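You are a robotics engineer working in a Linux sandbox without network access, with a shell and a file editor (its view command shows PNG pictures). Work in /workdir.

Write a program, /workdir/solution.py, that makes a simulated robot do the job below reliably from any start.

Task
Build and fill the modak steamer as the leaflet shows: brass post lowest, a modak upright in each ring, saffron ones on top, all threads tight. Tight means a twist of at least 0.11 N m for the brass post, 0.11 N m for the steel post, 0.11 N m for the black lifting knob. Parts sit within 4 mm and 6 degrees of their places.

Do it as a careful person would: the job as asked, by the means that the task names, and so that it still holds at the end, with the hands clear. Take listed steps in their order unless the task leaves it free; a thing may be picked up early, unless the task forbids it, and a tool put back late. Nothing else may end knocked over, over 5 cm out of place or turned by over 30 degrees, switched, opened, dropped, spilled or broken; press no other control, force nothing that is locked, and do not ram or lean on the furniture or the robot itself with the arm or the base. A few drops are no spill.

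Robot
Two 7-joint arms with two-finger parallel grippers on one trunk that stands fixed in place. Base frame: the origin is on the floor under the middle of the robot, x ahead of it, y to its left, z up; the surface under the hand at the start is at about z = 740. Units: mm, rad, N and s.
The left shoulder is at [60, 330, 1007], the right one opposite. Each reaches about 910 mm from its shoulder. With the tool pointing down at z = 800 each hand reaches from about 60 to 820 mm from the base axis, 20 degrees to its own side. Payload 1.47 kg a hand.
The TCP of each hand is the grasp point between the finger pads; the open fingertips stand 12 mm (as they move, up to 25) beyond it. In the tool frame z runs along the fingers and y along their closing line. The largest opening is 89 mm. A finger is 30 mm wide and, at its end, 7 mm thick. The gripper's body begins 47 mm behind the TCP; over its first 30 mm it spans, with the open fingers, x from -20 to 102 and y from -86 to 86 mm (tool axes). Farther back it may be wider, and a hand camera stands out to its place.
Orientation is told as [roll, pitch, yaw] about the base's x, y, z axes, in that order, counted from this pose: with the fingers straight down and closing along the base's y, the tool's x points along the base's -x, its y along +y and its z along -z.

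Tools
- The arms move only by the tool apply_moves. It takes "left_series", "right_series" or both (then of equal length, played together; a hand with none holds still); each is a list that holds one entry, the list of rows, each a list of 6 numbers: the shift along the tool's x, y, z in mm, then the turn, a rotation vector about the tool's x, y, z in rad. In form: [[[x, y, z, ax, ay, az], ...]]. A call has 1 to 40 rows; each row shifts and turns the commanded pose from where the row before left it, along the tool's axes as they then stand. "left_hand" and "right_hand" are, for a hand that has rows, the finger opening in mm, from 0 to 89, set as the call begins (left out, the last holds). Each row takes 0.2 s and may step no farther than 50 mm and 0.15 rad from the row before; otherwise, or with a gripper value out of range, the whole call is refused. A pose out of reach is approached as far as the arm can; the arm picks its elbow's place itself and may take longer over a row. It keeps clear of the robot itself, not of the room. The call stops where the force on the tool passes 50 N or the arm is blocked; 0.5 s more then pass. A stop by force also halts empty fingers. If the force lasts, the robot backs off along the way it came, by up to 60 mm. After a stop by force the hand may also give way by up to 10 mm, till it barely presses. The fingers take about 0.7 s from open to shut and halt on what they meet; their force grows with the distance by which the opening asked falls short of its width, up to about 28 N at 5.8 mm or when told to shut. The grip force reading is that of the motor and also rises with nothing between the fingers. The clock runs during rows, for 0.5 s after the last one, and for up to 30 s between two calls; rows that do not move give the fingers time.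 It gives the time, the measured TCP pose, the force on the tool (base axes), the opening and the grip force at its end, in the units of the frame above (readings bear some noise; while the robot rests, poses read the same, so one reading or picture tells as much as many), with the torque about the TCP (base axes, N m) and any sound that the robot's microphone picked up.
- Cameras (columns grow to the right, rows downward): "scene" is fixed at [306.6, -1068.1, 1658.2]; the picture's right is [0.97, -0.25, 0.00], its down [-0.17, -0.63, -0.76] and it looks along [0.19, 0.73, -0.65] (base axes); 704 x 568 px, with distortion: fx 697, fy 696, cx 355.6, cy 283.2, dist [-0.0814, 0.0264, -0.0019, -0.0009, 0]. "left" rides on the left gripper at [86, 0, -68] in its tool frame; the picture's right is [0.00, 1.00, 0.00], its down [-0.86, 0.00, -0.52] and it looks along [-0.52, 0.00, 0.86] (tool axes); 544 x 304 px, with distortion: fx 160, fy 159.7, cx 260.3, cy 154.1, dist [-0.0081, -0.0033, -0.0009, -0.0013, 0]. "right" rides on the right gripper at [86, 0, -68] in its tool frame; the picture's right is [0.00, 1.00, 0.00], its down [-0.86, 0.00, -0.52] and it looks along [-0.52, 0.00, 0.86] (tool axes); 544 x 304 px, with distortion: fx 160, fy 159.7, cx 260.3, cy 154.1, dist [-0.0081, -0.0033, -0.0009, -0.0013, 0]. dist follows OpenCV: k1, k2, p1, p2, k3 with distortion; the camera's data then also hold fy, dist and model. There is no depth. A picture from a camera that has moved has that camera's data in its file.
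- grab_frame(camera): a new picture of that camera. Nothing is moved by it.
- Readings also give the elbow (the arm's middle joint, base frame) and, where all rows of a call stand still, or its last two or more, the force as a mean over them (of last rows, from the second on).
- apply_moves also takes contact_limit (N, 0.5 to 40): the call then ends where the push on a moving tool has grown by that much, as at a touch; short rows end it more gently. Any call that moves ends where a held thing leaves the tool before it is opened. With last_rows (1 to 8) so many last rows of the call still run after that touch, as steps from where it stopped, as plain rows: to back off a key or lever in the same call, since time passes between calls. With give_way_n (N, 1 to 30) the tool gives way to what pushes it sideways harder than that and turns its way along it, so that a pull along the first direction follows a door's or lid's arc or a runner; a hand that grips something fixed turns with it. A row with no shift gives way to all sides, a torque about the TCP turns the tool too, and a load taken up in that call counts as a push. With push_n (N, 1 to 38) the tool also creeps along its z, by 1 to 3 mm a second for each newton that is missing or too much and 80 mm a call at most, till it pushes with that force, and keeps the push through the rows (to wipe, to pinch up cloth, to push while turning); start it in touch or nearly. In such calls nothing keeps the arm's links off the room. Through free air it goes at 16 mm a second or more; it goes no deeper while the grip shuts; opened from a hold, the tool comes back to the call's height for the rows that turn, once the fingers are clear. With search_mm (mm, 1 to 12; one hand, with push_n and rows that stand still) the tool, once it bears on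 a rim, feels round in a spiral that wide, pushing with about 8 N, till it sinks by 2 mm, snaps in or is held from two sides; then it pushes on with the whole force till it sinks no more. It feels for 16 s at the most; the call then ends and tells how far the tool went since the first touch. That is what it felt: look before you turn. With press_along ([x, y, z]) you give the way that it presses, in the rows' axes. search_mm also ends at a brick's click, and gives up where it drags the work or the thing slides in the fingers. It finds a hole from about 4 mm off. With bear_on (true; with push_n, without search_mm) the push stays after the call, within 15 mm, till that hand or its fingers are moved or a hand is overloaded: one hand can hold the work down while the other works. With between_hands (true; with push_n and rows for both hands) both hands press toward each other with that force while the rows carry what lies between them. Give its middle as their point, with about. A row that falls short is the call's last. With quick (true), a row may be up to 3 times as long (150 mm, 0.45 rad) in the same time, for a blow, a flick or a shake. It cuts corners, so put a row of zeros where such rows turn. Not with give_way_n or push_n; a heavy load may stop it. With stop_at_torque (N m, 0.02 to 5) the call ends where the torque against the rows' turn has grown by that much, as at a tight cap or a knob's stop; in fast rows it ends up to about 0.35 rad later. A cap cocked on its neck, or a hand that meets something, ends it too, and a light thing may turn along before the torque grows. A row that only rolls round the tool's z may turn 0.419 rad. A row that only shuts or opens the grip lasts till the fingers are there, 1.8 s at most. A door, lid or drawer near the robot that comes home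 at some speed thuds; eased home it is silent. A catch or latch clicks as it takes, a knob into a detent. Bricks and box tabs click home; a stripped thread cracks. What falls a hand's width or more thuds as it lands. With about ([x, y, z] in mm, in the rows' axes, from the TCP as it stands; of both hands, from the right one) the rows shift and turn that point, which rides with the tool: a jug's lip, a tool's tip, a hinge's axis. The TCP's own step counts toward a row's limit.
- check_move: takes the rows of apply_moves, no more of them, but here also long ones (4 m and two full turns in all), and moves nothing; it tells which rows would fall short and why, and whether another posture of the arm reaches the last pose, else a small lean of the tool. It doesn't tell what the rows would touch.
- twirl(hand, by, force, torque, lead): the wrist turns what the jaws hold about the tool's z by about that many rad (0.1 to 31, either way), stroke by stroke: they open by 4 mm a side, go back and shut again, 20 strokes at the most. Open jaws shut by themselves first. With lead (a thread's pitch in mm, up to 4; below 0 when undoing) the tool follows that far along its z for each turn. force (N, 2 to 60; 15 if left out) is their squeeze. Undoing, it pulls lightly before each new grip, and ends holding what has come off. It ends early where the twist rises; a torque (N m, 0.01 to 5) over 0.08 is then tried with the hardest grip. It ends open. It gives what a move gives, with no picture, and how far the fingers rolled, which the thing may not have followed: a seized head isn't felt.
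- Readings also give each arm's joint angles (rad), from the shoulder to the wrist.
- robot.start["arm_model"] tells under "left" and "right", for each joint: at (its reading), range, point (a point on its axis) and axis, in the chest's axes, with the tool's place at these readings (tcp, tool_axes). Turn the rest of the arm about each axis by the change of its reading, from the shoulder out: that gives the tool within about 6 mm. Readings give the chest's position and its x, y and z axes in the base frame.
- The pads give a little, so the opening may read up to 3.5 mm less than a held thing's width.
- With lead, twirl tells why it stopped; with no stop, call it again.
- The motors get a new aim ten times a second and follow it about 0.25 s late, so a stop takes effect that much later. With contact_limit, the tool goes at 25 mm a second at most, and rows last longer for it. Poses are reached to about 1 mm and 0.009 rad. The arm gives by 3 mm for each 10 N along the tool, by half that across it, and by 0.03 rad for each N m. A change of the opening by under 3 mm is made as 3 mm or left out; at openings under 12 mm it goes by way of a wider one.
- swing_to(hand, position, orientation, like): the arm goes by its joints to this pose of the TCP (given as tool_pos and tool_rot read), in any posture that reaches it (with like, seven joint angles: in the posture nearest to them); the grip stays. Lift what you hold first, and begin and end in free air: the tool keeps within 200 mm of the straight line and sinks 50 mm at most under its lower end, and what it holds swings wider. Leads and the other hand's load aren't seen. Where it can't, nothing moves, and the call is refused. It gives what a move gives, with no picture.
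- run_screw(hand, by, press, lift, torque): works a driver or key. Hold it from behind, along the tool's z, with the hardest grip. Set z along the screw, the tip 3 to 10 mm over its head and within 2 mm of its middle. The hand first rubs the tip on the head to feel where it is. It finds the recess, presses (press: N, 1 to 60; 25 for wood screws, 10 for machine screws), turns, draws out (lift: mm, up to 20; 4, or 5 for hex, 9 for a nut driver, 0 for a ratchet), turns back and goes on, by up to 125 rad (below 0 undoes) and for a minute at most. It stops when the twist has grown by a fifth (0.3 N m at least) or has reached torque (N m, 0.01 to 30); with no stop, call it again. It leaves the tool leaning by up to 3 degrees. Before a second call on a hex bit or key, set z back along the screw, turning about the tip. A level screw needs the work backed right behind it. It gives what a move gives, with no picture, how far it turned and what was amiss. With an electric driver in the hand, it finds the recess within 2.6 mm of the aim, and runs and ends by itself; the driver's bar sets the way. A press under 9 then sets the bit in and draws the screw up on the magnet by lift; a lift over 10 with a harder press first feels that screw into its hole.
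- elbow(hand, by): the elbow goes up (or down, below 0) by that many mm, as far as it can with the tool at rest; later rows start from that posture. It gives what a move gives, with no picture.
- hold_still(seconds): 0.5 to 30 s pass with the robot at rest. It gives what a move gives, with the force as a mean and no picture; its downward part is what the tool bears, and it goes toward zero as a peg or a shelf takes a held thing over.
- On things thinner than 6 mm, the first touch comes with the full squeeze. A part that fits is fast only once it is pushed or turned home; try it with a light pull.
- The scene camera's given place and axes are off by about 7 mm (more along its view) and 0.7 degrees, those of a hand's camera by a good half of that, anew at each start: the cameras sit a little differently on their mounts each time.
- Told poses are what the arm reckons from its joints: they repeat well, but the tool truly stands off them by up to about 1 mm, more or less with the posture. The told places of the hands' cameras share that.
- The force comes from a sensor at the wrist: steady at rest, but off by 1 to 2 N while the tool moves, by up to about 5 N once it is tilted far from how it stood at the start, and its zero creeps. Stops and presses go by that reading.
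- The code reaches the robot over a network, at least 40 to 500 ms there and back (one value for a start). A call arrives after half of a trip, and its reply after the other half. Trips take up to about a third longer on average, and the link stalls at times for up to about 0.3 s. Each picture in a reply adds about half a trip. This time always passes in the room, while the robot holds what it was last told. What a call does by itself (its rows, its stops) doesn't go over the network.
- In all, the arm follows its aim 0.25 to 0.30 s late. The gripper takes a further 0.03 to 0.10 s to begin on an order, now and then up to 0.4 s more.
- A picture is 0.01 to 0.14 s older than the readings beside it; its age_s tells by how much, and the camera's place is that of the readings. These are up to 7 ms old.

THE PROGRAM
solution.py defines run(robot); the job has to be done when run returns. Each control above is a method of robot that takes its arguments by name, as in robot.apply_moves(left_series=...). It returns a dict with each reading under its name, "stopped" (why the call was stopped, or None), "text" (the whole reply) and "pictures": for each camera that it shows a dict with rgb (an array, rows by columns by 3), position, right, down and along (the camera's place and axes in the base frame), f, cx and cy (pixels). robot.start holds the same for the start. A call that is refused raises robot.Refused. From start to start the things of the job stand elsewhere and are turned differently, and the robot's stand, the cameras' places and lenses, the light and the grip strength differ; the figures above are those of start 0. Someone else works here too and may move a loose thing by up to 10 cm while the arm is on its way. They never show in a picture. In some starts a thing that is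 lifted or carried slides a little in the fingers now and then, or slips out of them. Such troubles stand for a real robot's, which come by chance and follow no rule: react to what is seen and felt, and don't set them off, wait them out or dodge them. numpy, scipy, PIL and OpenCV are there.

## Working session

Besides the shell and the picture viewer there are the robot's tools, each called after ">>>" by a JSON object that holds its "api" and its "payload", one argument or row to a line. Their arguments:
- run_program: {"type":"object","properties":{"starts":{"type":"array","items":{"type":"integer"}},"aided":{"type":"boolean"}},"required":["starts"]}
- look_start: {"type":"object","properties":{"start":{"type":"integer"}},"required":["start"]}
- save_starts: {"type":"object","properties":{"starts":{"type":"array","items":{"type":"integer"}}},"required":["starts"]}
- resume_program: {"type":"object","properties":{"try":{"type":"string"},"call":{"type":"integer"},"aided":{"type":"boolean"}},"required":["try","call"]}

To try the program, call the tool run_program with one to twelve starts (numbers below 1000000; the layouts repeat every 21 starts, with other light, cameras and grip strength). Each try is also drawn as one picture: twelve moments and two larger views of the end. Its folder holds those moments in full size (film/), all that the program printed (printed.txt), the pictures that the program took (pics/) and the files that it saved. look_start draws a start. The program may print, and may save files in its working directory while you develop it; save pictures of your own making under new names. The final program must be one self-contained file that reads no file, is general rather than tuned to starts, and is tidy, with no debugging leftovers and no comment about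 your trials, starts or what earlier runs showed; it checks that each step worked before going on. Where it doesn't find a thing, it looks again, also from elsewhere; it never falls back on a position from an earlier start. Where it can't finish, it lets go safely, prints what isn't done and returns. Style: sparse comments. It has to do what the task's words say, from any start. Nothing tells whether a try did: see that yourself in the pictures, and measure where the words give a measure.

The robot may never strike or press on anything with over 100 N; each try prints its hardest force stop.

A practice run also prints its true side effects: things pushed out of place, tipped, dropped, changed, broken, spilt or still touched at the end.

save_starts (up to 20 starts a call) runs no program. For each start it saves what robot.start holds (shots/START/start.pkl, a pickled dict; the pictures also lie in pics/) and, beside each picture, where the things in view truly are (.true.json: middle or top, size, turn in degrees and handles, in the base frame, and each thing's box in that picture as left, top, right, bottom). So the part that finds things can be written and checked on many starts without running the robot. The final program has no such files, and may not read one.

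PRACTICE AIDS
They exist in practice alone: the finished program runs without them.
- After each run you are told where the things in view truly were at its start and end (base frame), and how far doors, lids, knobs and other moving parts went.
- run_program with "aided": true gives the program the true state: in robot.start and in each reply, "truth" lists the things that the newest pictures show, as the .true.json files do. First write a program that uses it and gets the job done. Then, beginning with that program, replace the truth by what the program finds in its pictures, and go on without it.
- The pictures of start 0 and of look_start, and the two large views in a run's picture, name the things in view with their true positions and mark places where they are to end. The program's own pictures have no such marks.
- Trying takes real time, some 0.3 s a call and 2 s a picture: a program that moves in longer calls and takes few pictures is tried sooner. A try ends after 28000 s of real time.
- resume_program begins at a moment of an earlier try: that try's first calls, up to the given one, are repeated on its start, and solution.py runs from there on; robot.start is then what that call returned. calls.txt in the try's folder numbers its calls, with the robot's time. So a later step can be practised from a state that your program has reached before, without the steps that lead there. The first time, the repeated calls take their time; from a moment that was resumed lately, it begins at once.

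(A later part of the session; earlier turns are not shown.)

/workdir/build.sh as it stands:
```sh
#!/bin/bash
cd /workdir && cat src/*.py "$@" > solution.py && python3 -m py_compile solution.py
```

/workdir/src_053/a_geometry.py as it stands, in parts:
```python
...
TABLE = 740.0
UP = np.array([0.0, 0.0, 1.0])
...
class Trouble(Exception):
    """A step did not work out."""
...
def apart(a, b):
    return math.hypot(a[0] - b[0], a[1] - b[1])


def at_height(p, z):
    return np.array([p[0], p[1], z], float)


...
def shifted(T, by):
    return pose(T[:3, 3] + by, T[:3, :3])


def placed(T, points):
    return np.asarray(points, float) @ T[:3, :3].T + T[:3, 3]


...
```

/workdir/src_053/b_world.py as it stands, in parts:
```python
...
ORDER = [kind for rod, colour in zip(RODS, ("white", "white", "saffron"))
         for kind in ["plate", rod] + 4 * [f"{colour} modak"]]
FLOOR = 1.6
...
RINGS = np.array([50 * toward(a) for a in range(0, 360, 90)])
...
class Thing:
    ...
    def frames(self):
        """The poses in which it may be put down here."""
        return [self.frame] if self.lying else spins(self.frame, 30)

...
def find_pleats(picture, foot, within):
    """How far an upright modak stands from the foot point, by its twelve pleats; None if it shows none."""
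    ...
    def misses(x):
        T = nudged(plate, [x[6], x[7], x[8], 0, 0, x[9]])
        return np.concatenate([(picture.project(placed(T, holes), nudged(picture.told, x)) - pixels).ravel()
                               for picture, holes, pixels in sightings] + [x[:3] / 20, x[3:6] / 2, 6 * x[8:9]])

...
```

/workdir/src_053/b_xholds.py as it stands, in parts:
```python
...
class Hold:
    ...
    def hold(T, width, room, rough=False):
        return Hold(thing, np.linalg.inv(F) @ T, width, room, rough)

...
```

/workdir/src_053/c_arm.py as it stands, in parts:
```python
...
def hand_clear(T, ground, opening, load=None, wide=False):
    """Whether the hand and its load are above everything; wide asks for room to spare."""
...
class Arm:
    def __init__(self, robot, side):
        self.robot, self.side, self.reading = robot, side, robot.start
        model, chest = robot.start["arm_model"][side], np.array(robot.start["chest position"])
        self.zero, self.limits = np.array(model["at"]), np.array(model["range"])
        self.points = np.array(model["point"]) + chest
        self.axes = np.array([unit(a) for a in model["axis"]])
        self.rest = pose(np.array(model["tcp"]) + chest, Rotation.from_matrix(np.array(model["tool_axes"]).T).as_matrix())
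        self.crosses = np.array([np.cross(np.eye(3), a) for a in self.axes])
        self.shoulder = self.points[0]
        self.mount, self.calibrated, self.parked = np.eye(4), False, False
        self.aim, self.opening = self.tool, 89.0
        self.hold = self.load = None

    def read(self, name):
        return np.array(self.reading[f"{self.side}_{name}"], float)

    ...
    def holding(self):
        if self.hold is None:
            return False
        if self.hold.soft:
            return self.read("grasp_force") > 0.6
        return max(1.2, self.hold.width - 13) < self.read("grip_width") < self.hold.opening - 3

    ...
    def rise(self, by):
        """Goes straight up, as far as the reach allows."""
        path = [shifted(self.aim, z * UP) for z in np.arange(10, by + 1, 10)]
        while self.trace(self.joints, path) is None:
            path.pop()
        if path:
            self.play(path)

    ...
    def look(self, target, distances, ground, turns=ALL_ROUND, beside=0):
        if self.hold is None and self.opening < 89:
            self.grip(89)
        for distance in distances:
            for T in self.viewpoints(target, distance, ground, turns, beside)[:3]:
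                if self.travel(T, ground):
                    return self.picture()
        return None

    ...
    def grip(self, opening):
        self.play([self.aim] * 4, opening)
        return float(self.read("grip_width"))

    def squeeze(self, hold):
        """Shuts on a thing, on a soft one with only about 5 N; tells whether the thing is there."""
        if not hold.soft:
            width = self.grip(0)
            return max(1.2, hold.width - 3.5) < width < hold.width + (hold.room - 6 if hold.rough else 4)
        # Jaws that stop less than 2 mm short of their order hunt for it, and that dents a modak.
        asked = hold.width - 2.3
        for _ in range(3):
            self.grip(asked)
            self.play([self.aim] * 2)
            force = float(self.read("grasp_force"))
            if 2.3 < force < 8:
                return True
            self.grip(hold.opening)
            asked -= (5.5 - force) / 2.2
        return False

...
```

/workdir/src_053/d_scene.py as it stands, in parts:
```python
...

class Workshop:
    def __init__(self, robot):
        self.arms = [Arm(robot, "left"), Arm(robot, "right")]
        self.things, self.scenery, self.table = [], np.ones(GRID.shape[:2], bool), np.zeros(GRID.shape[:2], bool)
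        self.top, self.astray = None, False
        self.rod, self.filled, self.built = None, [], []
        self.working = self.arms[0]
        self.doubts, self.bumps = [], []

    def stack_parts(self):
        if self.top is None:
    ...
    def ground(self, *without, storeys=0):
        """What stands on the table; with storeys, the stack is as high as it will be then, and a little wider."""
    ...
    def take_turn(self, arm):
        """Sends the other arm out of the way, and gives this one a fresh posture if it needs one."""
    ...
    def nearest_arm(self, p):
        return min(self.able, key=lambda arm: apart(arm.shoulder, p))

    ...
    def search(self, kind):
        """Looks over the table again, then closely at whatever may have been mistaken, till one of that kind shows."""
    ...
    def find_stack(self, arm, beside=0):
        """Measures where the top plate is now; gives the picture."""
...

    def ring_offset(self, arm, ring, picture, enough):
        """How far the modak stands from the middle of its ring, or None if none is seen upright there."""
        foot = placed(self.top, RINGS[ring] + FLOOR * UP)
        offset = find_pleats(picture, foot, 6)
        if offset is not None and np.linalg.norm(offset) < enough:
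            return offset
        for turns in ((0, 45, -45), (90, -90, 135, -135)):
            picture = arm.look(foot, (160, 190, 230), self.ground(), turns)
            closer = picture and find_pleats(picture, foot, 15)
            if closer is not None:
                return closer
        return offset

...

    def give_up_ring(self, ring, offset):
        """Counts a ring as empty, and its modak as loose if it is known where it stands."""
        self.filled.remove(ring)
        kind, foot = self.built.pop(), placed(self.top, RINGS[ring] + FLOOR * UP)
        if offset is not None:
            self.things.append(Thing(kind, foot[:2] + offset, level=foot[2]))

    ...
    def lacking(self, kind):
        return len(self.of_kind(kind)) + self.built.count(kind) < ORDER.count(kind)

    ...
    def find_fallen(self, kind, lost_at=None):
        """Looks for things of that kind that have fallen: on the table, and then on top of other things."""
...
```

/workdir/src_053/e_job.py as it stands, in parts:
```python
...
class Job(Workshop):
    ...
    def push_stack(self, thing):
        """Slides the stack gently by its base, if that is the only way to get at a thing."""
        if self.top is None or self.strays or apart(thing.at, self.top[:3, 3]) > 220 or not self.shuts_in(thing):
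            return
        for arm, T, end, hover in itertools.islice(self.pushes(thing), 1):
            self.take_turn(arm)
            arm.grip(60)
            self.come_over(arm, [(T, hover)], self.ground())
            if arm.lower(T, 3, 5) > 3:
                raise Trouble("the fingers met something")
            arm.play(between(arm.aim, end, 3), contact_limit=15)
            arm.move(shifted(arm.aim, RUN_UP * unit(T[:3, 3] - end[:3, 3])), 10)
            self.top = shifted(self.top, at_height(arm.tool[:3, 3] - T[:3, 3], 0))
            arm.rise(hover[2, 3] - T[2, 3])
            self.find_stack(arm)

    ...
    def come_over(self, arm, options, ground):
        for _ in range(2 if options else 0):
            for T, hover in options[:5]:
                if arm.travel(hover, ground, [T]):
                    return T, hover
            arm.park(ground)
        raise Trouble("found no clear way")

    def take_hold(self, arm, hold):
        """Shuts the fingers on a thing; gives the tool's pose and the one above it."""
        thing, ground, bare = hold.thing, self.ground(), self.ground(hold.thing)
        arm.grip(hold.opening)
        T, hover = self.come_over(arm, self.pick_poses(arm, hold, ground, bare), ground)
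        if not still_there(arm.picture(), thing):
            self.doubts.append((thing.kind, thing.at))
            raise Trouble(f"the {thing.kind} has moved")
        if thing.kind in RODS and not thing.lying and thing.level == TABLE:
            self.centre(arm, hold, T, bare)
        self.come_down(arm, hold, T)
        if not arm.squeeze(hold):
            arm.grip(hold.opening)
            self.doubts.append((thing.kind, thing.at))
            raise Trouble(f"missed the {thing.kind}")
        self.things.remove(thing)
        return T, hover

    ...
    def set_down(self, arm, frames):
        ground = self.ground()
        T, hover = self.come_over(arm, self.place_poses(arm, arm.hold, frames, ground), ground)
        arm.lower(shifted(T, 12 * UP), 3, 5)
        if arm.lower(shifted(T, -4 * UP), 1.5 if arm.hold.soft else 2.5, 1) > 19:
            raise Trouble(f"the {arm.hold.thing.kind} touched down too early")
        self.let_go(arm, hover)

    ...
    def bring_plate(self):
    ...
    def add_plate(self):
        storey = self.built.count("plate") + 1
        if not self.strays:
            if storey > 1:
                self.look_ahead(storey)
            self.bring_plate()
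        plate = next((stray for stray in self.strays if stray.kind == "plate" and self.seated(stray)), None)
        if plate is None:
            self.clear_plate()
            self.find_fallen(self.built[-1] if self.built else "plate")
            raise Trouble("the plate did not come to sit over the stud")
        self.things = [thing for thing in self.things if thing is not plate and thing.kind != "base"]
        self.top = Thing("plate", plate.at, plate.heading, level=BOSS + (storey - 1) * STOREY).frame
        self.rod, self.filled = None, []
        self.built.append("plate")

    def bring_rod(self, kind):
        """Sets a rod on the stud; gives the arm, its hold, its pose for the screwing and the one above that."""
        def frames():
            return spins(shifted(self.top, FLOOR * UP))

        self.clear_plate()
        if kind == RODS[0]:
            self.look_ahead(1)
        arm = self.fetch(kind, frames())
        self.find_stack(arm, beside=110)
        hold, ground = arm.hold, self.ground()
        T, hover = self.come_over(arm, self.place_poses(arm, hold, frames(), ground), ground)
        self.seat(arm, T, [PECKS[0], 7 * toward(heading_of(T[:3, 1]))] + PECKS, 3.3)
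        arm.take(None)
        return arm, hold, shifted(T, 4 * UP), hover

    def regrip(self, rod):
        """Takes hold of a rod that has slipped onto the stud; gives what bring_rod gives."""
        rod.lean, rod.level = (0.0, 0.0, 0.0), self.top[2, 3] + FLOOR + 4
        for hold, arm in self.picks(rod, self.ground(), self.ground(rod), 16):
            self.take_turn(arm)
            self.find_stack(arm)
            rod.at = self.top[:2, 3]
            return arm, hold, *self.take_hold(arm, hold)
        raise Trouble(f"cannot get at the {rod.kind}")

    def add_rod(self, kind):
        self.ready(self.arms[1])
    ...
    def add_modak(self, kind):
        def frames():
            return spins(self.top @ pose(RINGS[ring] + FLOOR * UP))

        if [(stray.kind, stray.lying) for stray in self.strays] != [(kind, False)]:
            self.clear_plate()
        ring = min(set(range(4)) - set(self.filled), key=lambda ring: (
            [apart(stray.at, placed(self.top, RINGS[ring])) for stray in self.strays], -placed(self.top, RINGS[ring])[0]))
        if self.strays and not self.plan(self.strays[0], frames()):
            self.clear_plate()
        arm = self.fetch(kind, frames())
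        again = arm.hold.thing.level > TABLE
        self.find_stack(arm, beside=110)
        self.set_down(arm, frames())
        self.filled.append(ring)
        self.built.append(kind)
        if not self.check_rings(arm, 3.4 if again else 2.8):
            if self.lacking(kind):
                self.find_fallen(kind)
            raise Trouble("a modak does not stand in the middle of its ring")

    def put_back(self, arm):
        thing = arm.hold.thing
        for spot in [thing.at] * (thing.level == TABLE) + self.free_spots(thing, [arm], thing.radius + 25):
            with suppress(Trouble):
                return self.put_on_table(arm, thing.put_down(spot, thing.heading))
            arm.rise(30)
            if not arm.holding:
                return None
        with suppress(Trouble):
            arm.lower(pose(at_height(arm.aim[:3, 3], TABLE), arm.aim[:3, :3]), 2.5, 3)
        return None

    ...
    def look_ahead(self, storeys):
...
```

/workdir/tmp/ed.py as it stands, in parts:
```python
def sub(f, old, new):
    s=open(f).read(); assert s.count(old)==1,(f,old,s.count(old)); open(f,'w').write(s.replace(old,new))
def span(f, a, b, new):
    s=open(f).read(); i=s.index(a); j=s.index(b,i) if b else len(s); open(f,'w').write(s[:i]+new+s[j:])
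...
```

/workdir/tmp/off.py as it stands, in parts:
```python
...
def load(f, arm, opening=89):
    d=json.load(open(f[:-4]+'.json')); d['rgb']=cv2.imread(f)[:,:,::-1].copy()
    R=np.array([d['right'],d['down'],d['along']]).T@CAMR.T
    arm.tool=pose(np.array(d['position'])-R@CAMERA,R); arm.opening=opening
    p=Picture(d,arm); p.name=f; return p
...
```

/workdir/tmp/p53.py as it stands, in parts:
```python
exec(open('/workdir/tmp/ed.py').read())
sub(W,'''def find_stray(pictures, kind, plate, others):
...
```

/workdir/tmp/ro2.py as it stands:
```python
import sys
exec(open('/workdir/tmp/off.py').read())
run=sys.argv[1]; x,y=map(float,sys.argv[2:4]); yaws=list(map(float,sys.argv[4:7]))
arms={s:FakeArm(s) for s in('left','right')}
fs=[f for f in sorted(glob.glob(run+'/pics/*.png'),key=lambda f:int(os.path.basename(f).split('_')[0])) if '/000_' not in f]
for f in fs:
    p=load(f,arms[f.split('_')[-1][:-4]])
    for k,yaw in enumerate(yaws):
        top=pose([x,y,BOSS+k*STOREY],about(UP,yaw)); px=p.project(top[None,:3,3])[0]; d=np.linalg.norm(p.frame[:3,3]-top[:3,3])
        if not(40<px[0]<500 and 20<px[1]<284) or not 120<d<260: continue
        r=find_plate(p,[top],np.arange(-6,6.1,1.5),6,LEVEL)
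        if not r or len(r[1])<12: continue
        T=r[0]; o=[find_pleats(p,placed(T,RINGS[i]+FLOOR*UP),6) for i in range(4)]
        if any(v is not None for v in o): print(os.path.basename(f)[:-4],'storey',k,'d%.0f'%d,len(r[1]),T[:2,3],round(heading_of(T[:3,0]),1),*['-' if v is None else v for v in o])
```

```bash
cd /workdir && sed -n 1,45p src/b_vision.py; sed -n '/^def find_plate/,/^def [a-z_]*(/p' src/b_world.py | head -50; ls runs/053_start89/pics | sed -n '1,12p'; ls runs/053_start89/pics | wc -l
```

```text
# ---------------------------------------------------------------- pictures

class Picture:
    """A hand camera's picture; its geometry follows the arm's latest estimate of the camera's mount."""

    def __init__(self, data, arm):
        self.rgb, self.arm, self.tool, self.load = data["rgb"], arm, arm.tool, arm.load
        self.opening = float(arm.read("grip_width"))
        self.told = pose(data["position"], np.array([data["right"], data["down"], data["along"]]).T)
        self.focus, self.centre = np.array([data["f"], data["fy"]]), np.array([data["cx"], data["cy"]])
        self.dist = np.array(data["dist"], float)

    @property
    def frame(self):
        return self.told @ self.arm.mount

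    def project(self, points, frame=None):
        frame = self.frame if frame is None else frame
        q = (np.asarray(points, float) - frame[:3, 3]) @ frame[:3, :3]
        x, y = (q[..., i] / np.maximum(q[..., 2], 0.3 * np.linalg.norm(q, axis=-1)) for i in (0, 1))
        k1, k2, p1, p2, k3 = self.dist
        r2 = x * x + y * y
        s = 1 + r2 * (k1 + r2 * (k2 + r2 * k3))
        return np.stack([x * s + 2 * p1 * x * y + p2 * (r2 + 2 * x * x),
                         y * s + 2 * p2 * x * y + p1 * (r2 + 2 * y * y)], -1) * self.focus + self.centre

    def on_plane(self, pixels, plane):
        """Where the pixels' rays meet the xy plane of a pose, in that pose's axes."""
        flat = cv2.undistortPoints(((pixels - self.centre) / self.focus).reshape(-1, 1, 2), np.eye(3), self.dist)
        frame = np.linalg.inv(plane) @ self.frame
        rays = np.c_[flat.reshape(-1, 2), np.ones(len(flat))] @ frame[:3, :3].T
        return (frame[:3, 3] - rays * frame[2, 3] / rays[:, 2:])[:, :2]

    def sample(self, image, points):
        return cv2.remap(image, self.project(points).astype(np.float32), None, cv2.INTER_LINEAR)

    def outline(self, parts, grow=0):
        mask = np.zeros(self.rgb.shape[:2], np.uint8)
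        for points in parts:
            cv2.fillConvexPoly(mask, cv2.convexHull(np.rint(self.project(points)).astype(np.int32)), 1)
        return cv2.dilate(mask, np.ones((2 * grow + 1, 2 * grow + 1))) > 0

    @cached_property
    def unblocked(self):
def find_plate(picture, guesses, yaws, within, free=range(6)):
    """A plate's pose from its holes, near one of the guessed poses, with the holes that were matched and their pixels."""
    spots, best = dark_spots(picture), (0, None)
    if len(spots) < 8:
        return None
    bins = int(2 * within / 1.2) + 2
    for guess in guesses:
        flat = picture.on_plane(spots, shifted(guess, FLOOR * guess[:3, 2]))
        flat = flat[np.linalg.norm(flat, axis=1) < 70 + within]
        for yaw in yaws:
            votes = (flat[:, None] - (HOLES @ about(UP, yaw).T)[:, :2]).reshape(-1, 2)
            i, j = ((votes[np.abs(votes).max(axis=1) < within] + within) / 1.2).astype(int).T
            tally = np.bincount(i * bins + j, minlength=bins * bins).reshape(bins, bins)
            tally = tally[1:, 1:] + tally[:-1, 1:] + tally[1:, :-1] + tally[:-1, :-1]
            if tally.max() > best[0]:
                offset = (np.array(np.unravel_index(tally.argmax(), tally.shape)) + 1) * 1.2 - within
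                best = tally.max(), guess @ pose([*offset, 0], about(UP, yaw))
    T, axes = best[1], np.eye(6)[list(free)]
    for tolerance in (3.0, 2.0, 1.2, 1.0) if best[0] >= 7 else ():
        gaps = np.linalg.norm(picture.project(placed(T, HOLES))[:, None] - spots, axis=2)
        hit = gaps.min(axis=1) < tolerance
        if hit.sum() < 9:
            break
        holes, pixels = HOLES[hit], spots[gaps.argmin(axis=1)[hit]]
        T = nudged(T, least_squares(lambda x: (picture.project(placed(nudged(T, x @ axes), holes)) - pixels).ravel(),
                                    np.zeros(len(axes)), loss="soft_l1", f_scale=0.3).x @ axes)
    else:
        return (T, holes, pixels) if best[0] >= 7 else None
    return None


def askew(at, highest):
000_left.json
000_left.png
000_right.json
000_right.png
000_scene.json
000_scene.png
008_left.json
008_left.png
011_left.json
011_left.png
013_left.json
013_left.png
442
```

```bash
cd /workdir && sed -i 's/r=find_plate(p,\[top\],np.arange(-6,6.1,1.5),6,LEVEL)/r=find_plate(p,[shifted(top,z*UP) for z in(-6,-3,0,3,6)],np.r_[np.arange(-12,12.1,1.5),90+np.arange(-12,12.1,1.5)],14)/; s/T=r\[0\]; o=/T=r[0]; T=T@pose([0,0,0],about(UP,-90*round(heading_of(T[:3,0])\/90))); o=/' tmp/ro2.py && timeout 560 python3 tmp/ro2.py runs/053_start89 620 -81 -2 -10 -13 2>&1 | cut -c1-170
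```

```text
284_right storey 0 d160 34 [624.94 -81.56] -1.9 [-0.25 -1.75] - - -
305_right storey 0 d159 28 [618.24 -76.7 ] -1.9 [-0.5  -1.75] [-1.    0.25] - -
316_right storey 0 d196 27 [622.58 -77.74] -1.9 [-0.25 -2.25] [-0.75 -1.  ] - -
325_right storey 0 d159 22 [618.21 -76.68] -1.9 [-0.5  -1.75] [-1.25 -0.25] - [-1.25  0.5 ]
342_right storey 0 d194 21 [622.38 -77.77] -1.9 [-0.25 -3.  ] [-1.   -0.75] - [-1.  1.]
350_right storey 0 d160 17 [624.81 -81.74] -2.0 [-0.75 -2.  ] [-2.75 -0.25] [ 0.5  -1.25] [-1.    0.25]
427_left storey 0 d253 12 [620.04 -82.01] -1.6 - [-1.  0.] - [2.25 2.5 ]
476_right storey 0 d160 17 [622.58 -77.83] -1.9 [-0.75 -2.  ] [-1.25  0.5 ] [ 3.75 -0.5 ] [1.75 1.75]
488_right storey 0 d190 13 [622.45 -77.74] -2.0 [ 1. -1.] [-1.5  0.5] [4. 0.] -
610_right storey 1 d159 32 [622.35 -77.41] -4.3 [-1.   -2.75] - - -
612_right storey 1 d168 28 [622.35 -77.49] -4.4 [-1.25 -3.25] - - -
616_right storey 1 d198 14 [625.19 -79.94] -4.4 [-0.5  -2.25] - - -
630_right storey 1 d160 31 [622.3  -77.35] -4.3 [ 0.5 -1.5] - - -
642_right storey 1 d194 31 [622.27 -77.24] -4.3 [ 1.25 -2.25] - - -
650_right storey 1 d159 25 [617.98 -76.19] -4.4 [ 1.   -1.25] [-1.25  0.25] - -
661_right storey 1 d195 26 [622.3  -77.22] -4.3 [ 1.25 -2.25] [-0.5 -1. ] - -
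669_right storey 1 d160 21 [617.87 -76.4 ] -4.3 [ 1.  -1.5] [-1.    0.25] - [-1.25 -1.  ]
681_right storey 1 d193 18 [618.11 -76.32] -4.3 [ 1.5  -0.75] [-0.25 -0.25] - [-1.  -0.5]
689_right storey 1 d161 14 [624.66 -81.19] -4.4 [ 1.  -1.5] [-2.    1.25] [ 0.75 -2.25] [-0.75 -1.25]
702_left storey 1 d191 14 [620.98 -83.21] -4.2 [ 2.5  -2.75] [-1.5   1.25] [ 2.25 -2.5 ] -
972_right storey 2 d160 30 [624.75 -80.49] -13.5 [ 0.25 -2.  ] - - -
983_right storey 2 d194 26 [622.5 -76.7] -13.5 [ 0. -1.] - - -
992_right storey 2 d160 23 [618.14 -75.75] -13.5 [ 0.75 -2.5 ] [-1.    1.75] - -
1003_right storey 2 d195 23 [622.62 -76.59] -13.6 [ 0.5 -3.5] [-0.25  1.25] - -
1011_right storey 2 d160 19 [618.19 -75.8 ] -13.5 [ 0.75 -2.75] [-1.    1.75] - [ 0.25 -1.5 ]
1022_right storey 2 d193 16 [617.92 -75.61] -13.5 [ 1. -2.] [ 0.25 -0.25] - [ 0.25 -1.  ]
1030_right storey 2 d160 13 [624.89 -80.33] -13.6 [ 0.25 -2.5 ] [-0.75  3.25] [ 0.25 -2.5 ] [ 0.5  -1.25]
```

```bash
cd /workdir && cat > tmp/pe.py <<'EOF'
import re,glob,sys,numpy as np
np.set_printoptions(precision=2,suppress=True,linewidth=200)
num=lambda s:np.array(list(map(float,re.findall(r'-?\d+\.?\d*',s))))
rows=[]
for f in sorted(sum((glob.glob(f'/workdir/runs/{r}_start*/log.txt') for r in sys.argv[1:]),[])):
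    L=[l.strip() for l in open(f)]; run=f.split('/')[-2]
    for i,l in enumerate(L):
        if not l.startswith('> check_rings') or not any(x.startswith('> let_go') for x in L[i-4:i]): continue
        g=max(j for j in range(i-4,i) if L[j].startswith('> let_go')); v=num(L[g].split('T',1)[1]); side=L[g].split()[2]
        rd=num(re.search(r'\[([^\]]*)\] F',L[g+1]).group(1))
        t0=num(next(L[j] for j in range(g,0,-1) if L[j].startswith('top T'))[4:])
        pk=max(j for j in range(g) if L[j].startswith('> pick')); at=num(L[pk].split('@')[1])[:2]; again=np.hypot(*(at-t0[:2]))<70
        sq=[num(re.search(r'\[([^\]]*)\] F',x).group(1)) for x in L[pk:g] if re.search(r'_hand.: 3[2-7]',x)]
        e=next((j for j in range(i,len(L)) if L[j].startswith('< check_rings')),None)
        if e is None or not sq: continue
        t1=[num(x[4:]) for x in L[i:e] if x.startswith('top T')]; offs=[x for x in L[i:e] if x.startswith(('< ring_offset','> ring_offset'))]
        if not t1 or not offs[-1].startswith('<'): continue
        ring=int(offs[-2].split()[3]); o=num(offs[-1][13:])
        a=np.radians(t1[0][5]+90*ring)
        rows.append((run,side,again,np.r_[o,rd[:2]-v[:2],t0[:2]-t1[0][:2],v[5],v[4],np.degrees(a),sq[-1][:2]-at]))
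X=np.array([r[3] for r in rows]); ok=np.linalg.norm(X[:,:2],axis=1)<5; 
import pickle; pickle.dump(rows,open('/workdir/tmp/pe.pkl','wb'))
X=X[ok]; rows=[r for r,k in zip(rows,ok) if k]
print(len(X),'offset mean',X[:,:2].mean(0),'sd',X[:,:2].std(0),'rms',np.sqrt((X[:,:2]**2).sum(1).mean()))
print('reading-target mean',X[:,2:4].mean(0),'sd',X[:,2:4].std(0)); print('top(before)-top(after)',X[:,4:6].mean(0),X[:,4:6].std(0))
c,s=np.cos(np.radians(X[:,6])),np.sin(np.radians(X[:,6]))
A=np.vstack([np.c_[X[:,2],X[:,4],c,-s,np.ones(len(X)),0*c],np.c_[X[:,3],X[:,5],s,c,0*c,np.ones(len(X))]]); b=np.r_[X[:,0],X[:,1]]
w=np.linalg.lstsq(A,b,rcond=None)[0]; print('weights: reading, top, tool x, tool y, const x, const y',w,'residual sd',(b-A@w).std())
res=(b-A@w).reshape(2,-1).T
for key in sorted({r[:2] for r in rows}):
    m=np.array([r[:2]==key for r in rows])
    if m.sum()>2: print(key,m.sum(),'mean',X[m,:2].mean(0),'sd',X[m,:2].std(0),'| rd',X[m,2:4].mean(0),X[m,2:4].std(0),'| top',X[m,4:6].mean(0),'| res',res[m].mean(0),res[m].std(0))
m=np.array([r[2] for r in rows]); print('again',m.sum(),X[m,:2].mean(0),X[m,:2].std(0))
EOF
python3 tmp/pe.py 050 052 046
```

```text
297 offset mean [-0.06 -0.55] sd [1.05 1.28] rms 1.7388412876306518
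reading-target mean [0.2  0.03] sd [0.42 0.39]
top(before)-top(after) [ 0.17 -0.24] [0.59 0.57]
weights: reading, top, tool x, tool y, const x, const y [ 0.76  0.97 -0.04  0.08 -0.4  -0.3 ] residual sd 0.9763377709121698
('046_start52', 'left') 9 mean [-0.64 -1.  ] sd [0.94 0.6 ] | rd [ 0.29 -0.16] [0.25 0.31] | top [-0.05 -0.15] | res [-0.4  -0.37] [0.85 0.48]
('046_start52', 'right') 4 mean [ 0.12 -2.31] sd [0.67 0.48] | rd [-0.01  0.29] [0.28 0.51] | top [-0.22 -0.77] | res [ 0.69 -1.47] [0.33 0.29]
('046_start53', 'left') 9 mean [ 0.22 -0.36] sd [0.64 0.71] | rd [0.11 0.02] [0.27 0.19] | top [-0.18 -0.27] | res [0.72 0.23] [0.46 0.33]
('046_start53', 'right') 3 mean [ 0.5  -0.08] sd [0.54 0.31] | rd [0.2  0.01] [0.14 0.2 ] | top [ 0.1  -0.04] | res [0.6  0.28] [0.79 0.24]
('046_start54', 'left') 4 mean [-1.12 -0.69] sd [0.96 0.32] | rd [ 0.09 -0.03] [0.48 0.14] | top [ 0.   -0.04] | res [-0.77 -0.27] [0.77 0.35]
('046_start54', 'right') 8 mean [ 0.47 -1.19] sd [0.95 0.66] | rd [0.06 0.24] [0.36 0.41] | top [ 0.8  -0.16] | res [-0.   -0.89] [0.76 0.6 ]
('046_start55', 'left') 4 mean [-0.19  0.62] sd [0.65 0.28] | rd [-0.11  0.01] [0.58 0.26] | top [-0.86  0.16] | res [1.16 0.82] [0.67 0.15]
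('046_start56', 'left') 8 mean [-0.75  0.19] sd [0.88 0.63] | rd [ 0.29 -0.07] [0.5  0.37] | top [-0.49  0.04] | res [-0.07  0.56] [0.54 0.67]
('046_start56', 'right') 5 mean [0.2  2.05] sd [0.99 0.66] | rd [0.3  0.38] [0.44 0.19] | top [0.6  0.31] | res [-0.28  1.77] [0.68 0.56]
('046_start57', 'left') 10 mean [-1.45 -1.05] sd [0.68 0.66] | rd [ 0.29 -0.06] [0.29 0.21] | top [-0.66 -0.12] | res [-0.62 -0.52] [0.28 0.53]
('046_start57', 'right') 3 mean [ 0.08 -0.5 ] sd [0.77 0.35] | rd [0.1  0.49] [0.36 0.55] | top [ 0.18 -0.26] | res [ 0.22 -0.29] [0.51 0.45]
('046_start58', 'left') 9 mean [ 0.08 -0.28] sd [1.14 2.39] | rd [0.02 0.05] [0.22 0.3 ] | top [ 0.64 -0.69] | res [-0.13  0.69] [0.62 1.1 ]
('046_start58', 'right') 6 mean [-0.29  0.83] sd [1.11 0.75] | rd [ 0.35 -0.07] [0.18 0.47] | top [ 0.   -0.33] | res [-0.2   1.54] [0.9  0.46]
('046_start59', 'left') 6 mean [1.04 0.12] sd [0.65 0.67] | rd [0.29 0.11] [0.19 0.36] | top [ 0.19 -0.29] | res [1.05 0.68] [0.64 0.48]
('046_start59', 'right') 6 mean [0.92 0.25] sd [1.19 1.22] | rd [0.21 0.14] [0.48 0.14] | top [1.32 0.01] | res [-0.19  0.45] [0.69 0.53]
('046_start60', 'right') 10 mean [ 0.23 -0.97] sd [0.89 0.95] | rd [-0.09  0.02] [0.3  0.34] | top [ 0.32 -0.16] | res [ 0.33 -0.51] [0.82 0.72]
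('046_start61', 'right') 10 mean [-0.05 -0.78] sd [0.51 0.67] | rd [0.2  0.19] [0.44 0.27] | top [-0.07 -0.37] | res [ 0.2  -0.24] [0.59 0.66]
('046_start62', 'right') 13 mean [-0.29  1.15] sd [1.37 0.76] | rd [0.25 0.11] [0.35 0.38] | top [ 0.68 -0.06] | res [-0.8   1.44] [1.   0.67]
('050_start63', 'right') 15 mean [ 0.37 -1.33] sd [0.87 0.98] | rd [0.29 0.13] [0.33 0.22] | top [ 0.16 -0.33] | res [ 0.32 -0.8 ] [0.69 1.08]
('050_start64', 'left') 8 mean [ 0.19 -1.19] sd [1.2  0.62] | rd [ 0.23 -0.09] [0.58 0.51] | top [ 0.4  -0.57] | res [ 0.07 -0.22] [0.72 0.61]
('050_start64', 'right') 4 mean [-0.19 -1.62] sd [0.94 0.65] | rd [0.22 0.05] [0.32 0.22] | top [-0.38 -0.09] | res [ 0.36 -1.23] [1.06 0.54]
('050_start65', 'left') 8 mean [-0.16 -0.38] sd [0.78 0.94] | rd [ 0.4  -0.17] [0.4 0.2] | top [ 0.34 -0.16] | res [-0.35  0.26] [0.61 0.79]
('050_start65', 'right') 5 mean [-0.8  1.5] sd [1.22 0.71] | rd [0.33 0.09] [0.67 0.18] | top [-0.25 -0.14] | res [-0.46  1.9 ] [0.79 0.54]
('050_start66', 'right') 10 mean [-0.2  -0.05] sd [1.2  0.98] | rd [0.41 0.24] [0.42 0.46] | top [ 0.12 -0.36] | res [-0.28  0.44] [1.01 0.88]
('050_start67', 'left') 7 mean [-0.36 -1.29] sd [0.35 0.45] | rd [ 0.15 -0.27] [0.38 0.36] | top [ 0.14 -0.14] | res [-0.18 -0.6 ] [0.44 0.26]
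('050_start67', 'right') 5 mean [-0.65 -1.7 ] sd [0.72 0.43] | rd [-0.2   0.04] [0.46 0.27] | top [-0.49 -0.63] | res [ 0.32 -0.78] [0.23 0.41]
('050_start68', 'right') 12 mean [0.02 1.21] sd [0.61 0.6 ] | rd [ 0.2  -0.14] [0.4 0.4] | top [ 0.18 -0.42] | res [0.05 2.05] [0.62 0.63]
('050_start69', 'right') 10 mean [-0.2 -1.1] sd [0.59 0.81] | rd [-0.03  0.14] [0.32 0.5 ] | top [ 0.41 -0.18] | res [-0.24 -0.7 ] [0.54 0.66]
('050_start70', 'left') 8 mean [ 0.5  -0.69] sd [1.08 1.25] | rd [ 0.36 -0.17] [0.28 0.41] | top [0.54 0.05] | res [ 0.11 -0.27] [0.8  0.95]
('050_start70', 'right') 5 mean [ 0.5  -2.05] sd [0.76 0.53] | rd [ 0.02 -0.09] [0.49 0.2 ] | top [ 0.21 -0.6 ] | res [ 0.63 -1.06] [0.59 0.34]
('050_start71', 'left') 7 mean [-0.82 -0.68] sd [1.24 0.66] | rd [ 0.21 -0.1 ] [0.36 0.33] | top [-0.17 -0.01] | res [-0.41 -0.24] [1.   0.79]
('050_start71', 'right') 6 mean [ 0.71 -1.25] sd [0.51 0.58] | rd [0.05 0.22] [0.31 0.22] | top [ 0.7  -0.14] | res [ 0.33 -0.97] [0.61 0.62]
('050_start76', 'left') 8 mean [-0.03 -1.25] sd [0.61 0.45] | rd [0.26 0.03] [0.6  0.28] | top [ 0.4  -0.19] | res [-0.18 -0.73] [0.56 0.86]
('050_start76', 'right') 4 mean [ 0.06 -1.56] sd [0.82 0.84] | rd [ 0.6  -0.09] [0.32 0.54] | top [-0.22 -0.65] | res [ 0.17 -0.54] [0.42 0.68]
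('052_start63', 'right') 14 mean [ 0.82 -1.12] sd [0.88 0.95] | rd [0.29 0.07] [0.45 0.48] | top [ 0.56 -0.14] | res [ 0.4  -0.72] [0.73 0.85]
('052_start67', 'left') 9 mean [-0.69 -1.28] sd [0.79 0.89] | rd [ 0.28 -0.24] [0.28 0.27] | top [-0.02 -0.29] | res [-0.46 -0.46] [0.72 0.52]
('052_start67', 'right') 5 mean [ 0.35 -1.7 ] sd [0.3  0.93] | rd [0.03 0.38] [0.57 0.32] | top [-0.08 -0.65] | res [ 0.75 -1.03] [0.42 0.67]
('052_start72', 'left') 11 mean [0.25 0.  ] sd [0.58 0.8 ] | rd [0.16 0.08] [0.31 0.4 ] | top [ 0.59 -0.21] | res [-0.06  0.48] [0.61 0.65]
again 17 [-0.15 -0.44] [1.12 1.28]
```

```bash
cd /workdir && cat > tmp/pe2.py <<'EOF'
import pickle,numpy as np
rows=[r for r in pickle.load(open('/workdir/tmp/pe.pkl','rb')) if np.linalg.norm(r[3][:2])<5]
Y=np.array([r[3][6] for r in rows]); print('tool yaw pct',np.percentile(Y%360,[2,15,50,85,98]))
def R(a): a=np.radians(a); return np.array([[np.cos(a),-np.sin(a)],[np.sin(a),np.cos(a)]])
for frame in('none','base','tool'):
  for prior in ((0.5,1,2) if frame!='none' else (1,)):
    seen={};res=[]
    for run,side,again,x in rows:
        Q=R(x[6]) if frame=='tool' else np.eye(2); h=seen.setdefault((run,side),[])
        est=Q@(np.sum(h,axis=0)/(len(h)+prior)) if h and frame!='none' else 0
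        res.append(x[:2]-est); h.append(Q.T@x[:2])
    r=np.linalg.norm(res,axis=1); print(frame,prior,'rms %.2f'%np.sqrt((r**2).mean()),'>2.0 %.3f >2.3 %.3f >2.5 %.3f >2.8 %.3f'%tuple((r>t).mean() for t in(2,2.3,2.5,2.8)))
EOF
python3 tmp/pe2.py
cat > tmp/vt.py <<'EOF'
import numpy as np
# vision (last check) against truth in batch 052: plate x, y, yaw, [(true xy, seen offset)]
D=[(623,251,-3,[((574,254),(.75,.5)),((621,200),(.25,-1.25))]),
(623,250,-5,[((674,246),(.75,-.75)),((629,300),(.75,-.25)),((618,201),(0,-.25)),((573,256),(-1.25,.5))]),
(622,250,174,[((674,244),(.75,-1.25)),((628,300),(.75,.75)),((617,200),(-.25,-.25)),((573,256),(1.25,1.5))]),
(626,-48,-92,[((676,-50),(-.5,-.5)),((630,1),(.5,.25)),((626,-99),(2,-2)),((578,-47),(1.25,0))]),
(626,-49,-5,[((676,-54),(-.5,-1.25)),((633,-1),(1.75,-1.5)),((624,-99),(2.75,-1.5)),((577,-42),(1.25,1.25))]),
(626,-48,-100,[((676,-60),(-.5,-2.75)),((617,-99),(-.25,-1.25)),((578,-40),(1,-1.25)),((636,0),(.25,-1.75))]),
(634,97,174,[((684,90),(-.5,-1.75)),((639,145),(1.75,-1.5)),((629,46),(0,-1.5)),((585,100),(.75,-1))]),
(633,97,-3,[((682,93),(-1.5,-1.5)),((635,147),(-.75,.25)),((632,46),(1,-.5)),((583,97),(0,-1.5))]),
(634,97,-171,[((685,105),(1,-1)),((641,46),(-.5,-1.5)),((625,145),(.25,-1)),((584,86),(.5,-2.5))])]
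E=[]
for x,y,yaw,ms in D:
    A=np.radians(yaw+90*np.arange(4)); U=np.c_[np.cos(A),np.sin(A)]; rings=[x,y]+50*U
    for m,v in ms:
        i=np.linalg.norm(rings-m,axis=1).argmin(); e=np.array(v)-(m-rings[i]); E.append([*e,e@U[i],e@[-U[i,1],U[i,0]]])
E=np.array(E); print('seen - true: x y radial tangential',E.mean(0).round(2),E.std(0).round(2),'(rounding alone: ~0.45)')
EOF
python3 tmp/vt.py
```

```text
tool yaw pct [ 78.66   89.78  178.3   266.2   276.208]
none 1 rms 1.74 >2.0 0.273 >2.3 0.185 >2.5 0.135 >2.8 0.054
base 0.5 rms 1.50 >2.0 0.175 >2.3 0.088 >2.5 0.061 >2.8 0.030
base 1 rms 1.50 >2.0 0.182 >2.3 0.084 >2.5 0.057 >2.8 0.034
base 2 rms 1.51 >2.0 0.172 >2.3 0.104 >2.5 0.057 >2.8 0.030
tool 0.5 rms 1.71 >2.0 0.276 >2.3 0.175 >2.5 0.125 >2.8 0.061
tool 1 rms 1.68 >2.0 0.263 >2.3 0.172 >2.5 0.101 >2.8 0.051
tool 2 rms 1.66 >2.0 0.256 >2.3 0.165 >2.5 0.101 >2.8 0.047
seen - true: x y radial tangential [-0.23 -0.07 -0.07 -0.1 ] [0.79 0.73 0.69 0.85] (rounding alone: ~0.45)
```

```bash
cd /workdir && cat > tmp/pe3.py <<'EOF'
import re,glob,sys,numpy as np
num=lambda s:np.array(list(map(float,re.findall(r'-?\d+\.?\d*',s))))
rows=[]
for f in sorted(sum((glob.glob(f'/workdir/runs/{r}_start*/log.txt') for r in ('046','050','052')),[])):
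    L=[l.strip() for l in open(f)]; run=f.split('/')[-2]; prev=None
    for i,l in enumerate(L):
        if l.startswith(('> add_rod','> add_plate')): prev=None
        if not l.startswith('> check_rings'): continue
        e=next((j for j in range(i,len(L)) if L[j].startswith('< check_rings')),None)
        if e is None: continue
        t1=[num(x[4:]) for x in L[i:e] if x.startswith('top T')]; offs=[x for x in L[i:e] if x.startswith(('< ring_offset','> ring_offset'))]
        if not t1: continue
        if any(x.startswith('> let_go') for x in L[i-4:i]) and offs and offs[-1].startswith('<'):
            g=max(j for j in range(i-4,i) if L[j].startswith('> let_go')); v=num(L[g].split('T',1)[1]); side=L[g].split()[2]
            rd=num(re.search(r'\[([^\]]*)\] F',L[g+1]).group(1))
            t0=num(next(L[j] for j in range(g,0,-1) if L[j].startswith('top T'))[4:]); o=num(offs[-1][13:])
            d=(t0-(prev if prev is not None else t1[0]))[:2]
            if np.linalg.norm(o)<5: rows.append((run,side,o,d,rd[:2]-v[:2],prev is not None))
        prev=t1[0]
print('gap beside vs earlier plain look pct',np.percentile([np.linalg.norm(r[3]) for r in rows],[50,90,97,99,100]).round(2))
for name,f in(('as is',lambda r:r[2]),('plain top (not first)',lambda r:r[2]-r[3]*r[5]*(np.linalg.norm(r[3])<2.5)),('plain top',lambda r:r[2]-r[3]*(np.linalg.norm(r[3])<2.5)),('plain top + reading',lambda r:r[2]-r[3]*(np.linalg.norm(r[3])<2.5)-r[4])):
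  for learn in(0,1):
    seen={};res=[]
    for r in rows:
        h=seen.setdefault(r[:2],[]); res.append(f(r)-learn*np.sum(h,axis=0)/(len(h)+1)); h.append(f(r))
    r=np.linalg.norm(res,axis=1); print(name,'learn',learn,'rms %.2f'%np.sqrt((r**2).mean()),'>2.0 %.3f >2.3 %.3f >2.5 %.3f >2.8 %.3f'%tuple((r>t).mean() for t in(2,2.3,2.5,2.8)))
EOF
python3 tmp/pe3.py
```

```text
gap beside vs earlier plain look pct [0.7  1.43 2.43 2.91 3.23]
as is learn 0 rms 1.74 >2.0 0.273 >2.3 0.185 >2.5 0.135 >2.8 0.054
as is learn 1 rms 1.50 >2.0 0.182 >2.3 0.084 >2.5 0.057 >2.8 0.034
plain top (not first) learn 0 rms 1.59 >2.0 0.195 >2.3 0.121 >2.5 0.088 >2.8 0.044
plain top (not first) learn 1 rms 1.42 >2.0 0.145 >2.3 0.064 >2.5 0.034 >2.8 0.017
plain top learn 0 rms 1.55 >2.0 0.175 >2.3 0.101 >2.5 0.067 >2.8 0.034
plain top learn 1 rms 1.38 >2.0 0.118 >2.3 0.057 >2.5 0.040 >2.8 0.013
plain top + reading learn 0 rms 1.53 >2.0 0.165 >2.3 0.101 >2.5 0.061 >2.8 0.037
plain top + reading learn 1 rms 1.29 >2.0 0.098 >2.3 0.040 >2.5 0.020 >2.8 0.017
```

```bash
cd /workdir && python3 - <<'EOF'
import re,glob,numpy as np
num=lambda s:np.array(list(map(float,re.findall(r'-?\d+\.?\d*',s))))
R=[]
for f in sorted(sum((glob.glob(f'runs/{r}_start*/log.txt') for r in ('046','050')),[])):
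    y={}
    for l in open(f):
        l=l.strip()
        if l.startswith('top T'): v=num(l[4:]); y[round((v[2]-772)/61.6)]=v[5]
    if len(y)==3: R.append([(y[1]-y[0]+45)%90-45,(y[2]-y[1]+45)%90-45])
R=np.array(R); print(len(R),R.mean(0),np.median(R,0),R.std(0)); print(R.round().T)
EOF
cat > tmp/edit54.py <<'EOF'
exec(open('/workdir/tmp/ed.py').read())
sub(C,'''        self.hold = self.load = None

''','''        self.hold = self.load = None
        self.misses = [np.zeros(3)]

''')
sub(C,'''        if self.hold is None and self.opening < 89:
            self.grip(89)
''','''        if self.hold is None:
            self.set_fingers(89, ground)
''')
sub(C,'''    def squeeze(self, hold):
''','''    def set_fingers(self, opening, ground):
        """Changes the opening of the empty hand, first rising till the fingers sweep over everything."""
        if opening == self.opening:
            return
        widths = np.linspace(self.opening, opening, 5).round()
        self.rise(next((by for by in range(0, 100, 10) if all(
            hand_clear(shifted(self.aim, by * UP), ground, width, wide=True) for width in widths)), 0))
        self.grip(opening)

    def squeeze(self, hold):
''')
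sub(J,'''            arm.grip(60)
''','''            arm.set_fingers(60, self.ground())
''')
sub(J,'''        arm.grip(hold.opening)
        T, hover = self.come_over(arm, self.pick_poses''','''        arm.set_fingers(hold.opening, ground)
        T, hover = self.come_over(arm, self.pick_poses''')
sub(D,'''        self.rod, self.filled, self.built = None, [], []
''','''        self.rod, self.filled, self.built, self.leeway = None, [], [], LEEWAY
''')
sub(D,'''
class Workshop:
''','''
LEEWAY = 2.6  # how far off the middle of its ring a modak may seem to stand


class Workshop:
''')
span(D,'    def ring_offset(','    def give_up_ring(','''    def ring_offset(self, arm, ring, picture):
        """How far the modak stands from the middle of its ring, or None if none is seen upright there."""
        foot = placed(self.top, RINGS[ring] + FLOOR * UP)
        offset = find_pleats(picture, foot, 6)
        if offset is not None and np.linalg.norm(offset) < self.leeway:
            return offset
        for turns in ((0, 45, -45), (90, -90, 135, -135)):
            picture = arm.look(foot, (160, 190, 230), self.ground(), turns)
            closer = picture and find_pleats(picture, foot, 15)
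            if closer is not None:
                return closer if offset is None or apart(closer, offset) > 2.5 else (closer + offset) / 2
        return offset

    def check_rings(self, arm):
        """Gives each modak's offset by ring; a ring without an upright modak in its middle counts as empty again."""
        picture = self.find_stack(arm)
        offsets = {ring: self.ring_offset(arm, ring, picture) for ring in self.filled}
        wrong = [ring for ring, offset in offsets.items() if offset is None or np.linalg.norm(offset) > self.leeway]
        for ring in wrong:
            self.give_up_ring(ring, offsets[ring])
        if any(offsets[ring] is not None and np.linalg.norm(offsets[ring]) < 3.4 for ring in wrong):
            self.leeway += 0.2
        return offsets

''')
sub(J,'''        if not self.strays:
            if storey > 1:
                self.look_ahead(storey)
            self.bring_plate()
''','''        if storey > 1 and not self.strays:
            self.look_ahead(storey)
            self.take_turn(self.nearest_arm(self.top[:3, 3]))
            self.check_rings(self.working)
            self.expect_filled(4)
        if not self.strays:
            self.bring_plate()
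''')
sub(J,'''        self.rod, self.filled = None, []
''','''        self.rod, self.filled, self.leeway = None, [], LEEWAY
''')
span(J,'''        again = arm.hold.thing.level > TABLE
''','    def put_back(','''        self.find_stack(arm, beside=110)
        bias, count = np.mean(arm.misses, axis=0), len(self.filled) + 1
        self.set_down(arm, [shifted(F, -bias) for F in frames()])
        self.filled.append(ring)
        self.built.append(kind)
        offset = self.check_rings(arm)[ring]
        if offset is not None and np.linalg.norm(offset) < 4:
            arm.misses.append(bias + at_height(offset, 0))
        self.expect_filled(count)

    def expect_filled(self, count):
        if len(self.filled) < count:
            kind = ORDER[len(self.built)]
            if self.lacking(kind):
                self.find_fallen(kind)
            raise Trouble("a modak does not stand in the middle of its ring")

''')
EOF
python3 tmp/edit54.py && diff <(cat src_053/*.py) <(cat src/*.py) | head -150; sed -n '/^def at_height/,/^$/p;/^def apart/,/^$/p;/^def shifted/,/^$/p' src/a_geometry.py; head -5 src/d_scene.py
```

```text
20 [ 1.47 -5.66] [ 0.35 -6.45] [4.0043851  5.46217905]
[[ -2.   6.  -2.   5.   1.   6.   7.   0.   0.  11.  -2.  -1.  -1.  -1.
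    1.  -6.  -1.   1.   6.  -0.]
 [-10.  -8.  -7.  -9.   1.  -2.  -4. -14.  -9.  10.  -1.  -6.  -6.  -2.
  -11.  -7.  -4. -15.  -4.  -7.]]
755a756
>         self.misses = [np.zeros(3)]
946,947c947,948
<         if self.hold is None and self.opening < 89:
<             self.grip(89)
---
>         if self.hold is None:
>             self.set_fingers(89, ground)
997a999,1007
>     def set_fingers(self, opening, ground):
>         """Changes the opening of the empty hand, first rising till the fingers sweep over everything."""
>         if opening == self.opening:
>             return
>         widths = np.linspace(self.opening, opening, 5).round()
>         self.rise(next((by for by in range(0, 100, 10) if all(
>             hand_clear(shifted(self.aim, by * UP), ground, width, wide=True) for width in widths)), 0))
>         self.grip(opening)
> 
1020a1031,1033
> LEEWAY = 2.6  # how far off the middle of its ring a modak may seem to stand
> 
> 
1026c1039
<         self.rod, self.filled, self.built = None, [], []
---
>         self.rod, self.filled, self.built, self.leeway = None, [], [], LEEWAY
1267c1280
<     def ring_offset(self, arm, ring, picture, enough):
---
>     def ring_offset(self, arm, ring, picture):
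1271c1284
<         if offset is not None and np.linalg.norm(offset) < enough:
---
>         if offset is not None and np.linalg.norm(offset) < self.leeway:
1277c1290
<                 return closer
---
>                 return closer if offset is None or apart(closer, offset) > 2.5 else (closer + offset) / 2
1280,1288c1293,1302
<     def check_rings(self, arm, newest=3.4):
<         """Tells whether every filled ring holds an upright modak; one that does not counts as empty again."""
<         picture, filled = self.find_stack(arm), list(self.filled)
<         for ring in filled:
<             allowed = newest if ring == filled[-1] else 3.4
<             offset = self.ring_offset(arm, ring, picture, allowed)
<             if offset is None or np.linalg.norm(offset) > allowed:
<                 self.give_up_ring(ring, offset)
<         return filled == self.filled
---
>     def check_rings(self, arm):
>         """Gives each modak's offset by ring; a ring without an upright modak in its middle counts as empty again."""
>         picture = self.find_stack(arm)
>         offsets = {ring: self.ring_offset(arm, ring, picture) for ring in self.filled}
>         wrong = [ring for ring, offset in offsets.items() if offset is None or np.linalg.norm(offset) > self.leeway]
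>         for ring in wrong:
>             self.give_up_ring(ring, offsets[ring])
>         if any(offsets[ring] is not None and np.linalg.norm(offsets[ring]) < 3.4 for ring in wrong):
>             self.leeway += 0.2
>         return offsets
1588c1602
<             arm.grip(60)
---
>             arm.set_fingers(60, self.ground())
1619c1633
<         arm.grip(hold.opening)
---
>         arm.set_fingers(hold.opening, ground)
1813a1828,1832
>         if storey > 1 and not self.strays:
>             self.look_ahead(storey)
>             self.take_turn(self.nearest_arm(self.top[:3, 3]))
>             self.check_rings(self.working)
>             self.expect_filled(4)
1815,1816d1833
<             if storey > 1:
<                 self.look_ahead(storey)
1825c1842
<         self.rod, self.filled = None, []
---
>         self.rod, self.filled, self.leeway = None, [], LEEWAY
1881d1897
<         again = arm.hold.thing.level > TABLE
1883c1899,1900
<         self.set_down(arm, frames())
---
>         bias, count = np.mean(arm.misses, axis=0), len(self.filled) + 1
>         self.set_down(arm, [shifted(F, -bias) for F in frames()])
1886c1903,1910
<         if not self.check_rings(arm, 3.4 if again else 2.8):
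---
>         offset = self.check_rings(arm)[ring]
>         if offset is not None and np.linalg.norm(offset) < 4:
>             arm.misses.append(bias + at_height(offset, 0))
>         self.expect_filled(count)
> 
>     def expect_filled(self, count):
>         if len(self.filled) < count:
>             kind = ORDER[len(self.built)]
def apart(a, b):
    return math.hypot(a[0] - b[0], a[1] - b[1])

def at_height(p, z):
    return np.array([p[0], p[1], z], float)

def shifted(T, by):
    return pose(T[:3, 3] + by, T[:3, :3])


# ---------------------------------------------------------------- the table and what is known of it

LEEWAY = 2.6  # how far off the middle of its ring a modak may seem to stand
```

```bash
cd /workdir && (timeout 500 python3 tmp/mock.py 1 9 5 0 > tmp/m1.txt 2>&1 & timeout 500 python3 tmp/mock.py 2 12 7 3 > tmp/m2.txt 2>&1; wait); cut -c1-330 tmp/m1.txt tmp/m2.txt; ./build.sh dev/log.py
```

```text
9 10 Lpl0|Rbr_42 Lbr0|L0|L0|L0|L0|Lpl0|Lst_42 Lst0|L22|L0|L8|R22|Lpl0|Rkn_36 Lkn0|L8|L0|L0|L22 | calls 335 pics 79 rows 2919 23s
5 6 Lpl0|Rbr_42 Rbr0|R0|R0|R0|R0|Lpl0|Lst_42 Lst0|R0|R0|R0|R15|Lpl0|Lkn_e15 Lkn_36 Rkn0|R0|R15|R0|R0 | calls 349 pics 82 rows 3029 26s
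0 1 Lpl0|Rbr_29 Rbr_42 Rbr0|R8|R0|R0|R0|Lpl0|Rst_42 Rst0|R0|R0|R8|R8|Lpl0|Rkn_36 Rkn0|R0|R0|R0|R0 | calls 347 pics 81 rows 2889 27s
12 14 Lpl0|Rbr_15 Rbr_42 Rbr0|R0|R0|R0|R0|[ahead Lkn_8 ] Lpl0|Rst_15 Rst_42 Rst0|R8|R0|R0|R8|Lpl0|Lkn_36 Lkn0|R8|R0|R0|R0 | calls 370 pics 87 rows 3116 34s
7 9 Lpl0|Rbr_8 Rbr_42 Rbr0|L0|L0|R0|R0|Lpl0|Rst_42 Rst0|R8|R15|L22|R29|Lpl0|Lkn_0 Lkn_36 Lkn0|L0|L0|L0|L0 | calls 363 pics 85 rows 3217 30s
3 5 Lpl0|Lbr_15 Lbr_48 Lbr0|R8|R0|R0|R0|Lpl0|Rst_48 Rst0|R8|R0|R8|R8|Lpl9|Rkn_e36 Rkn_36 Lkn0|L0|L8|R8|R0 | calls 359 pics 84 rows 3010 28s
```

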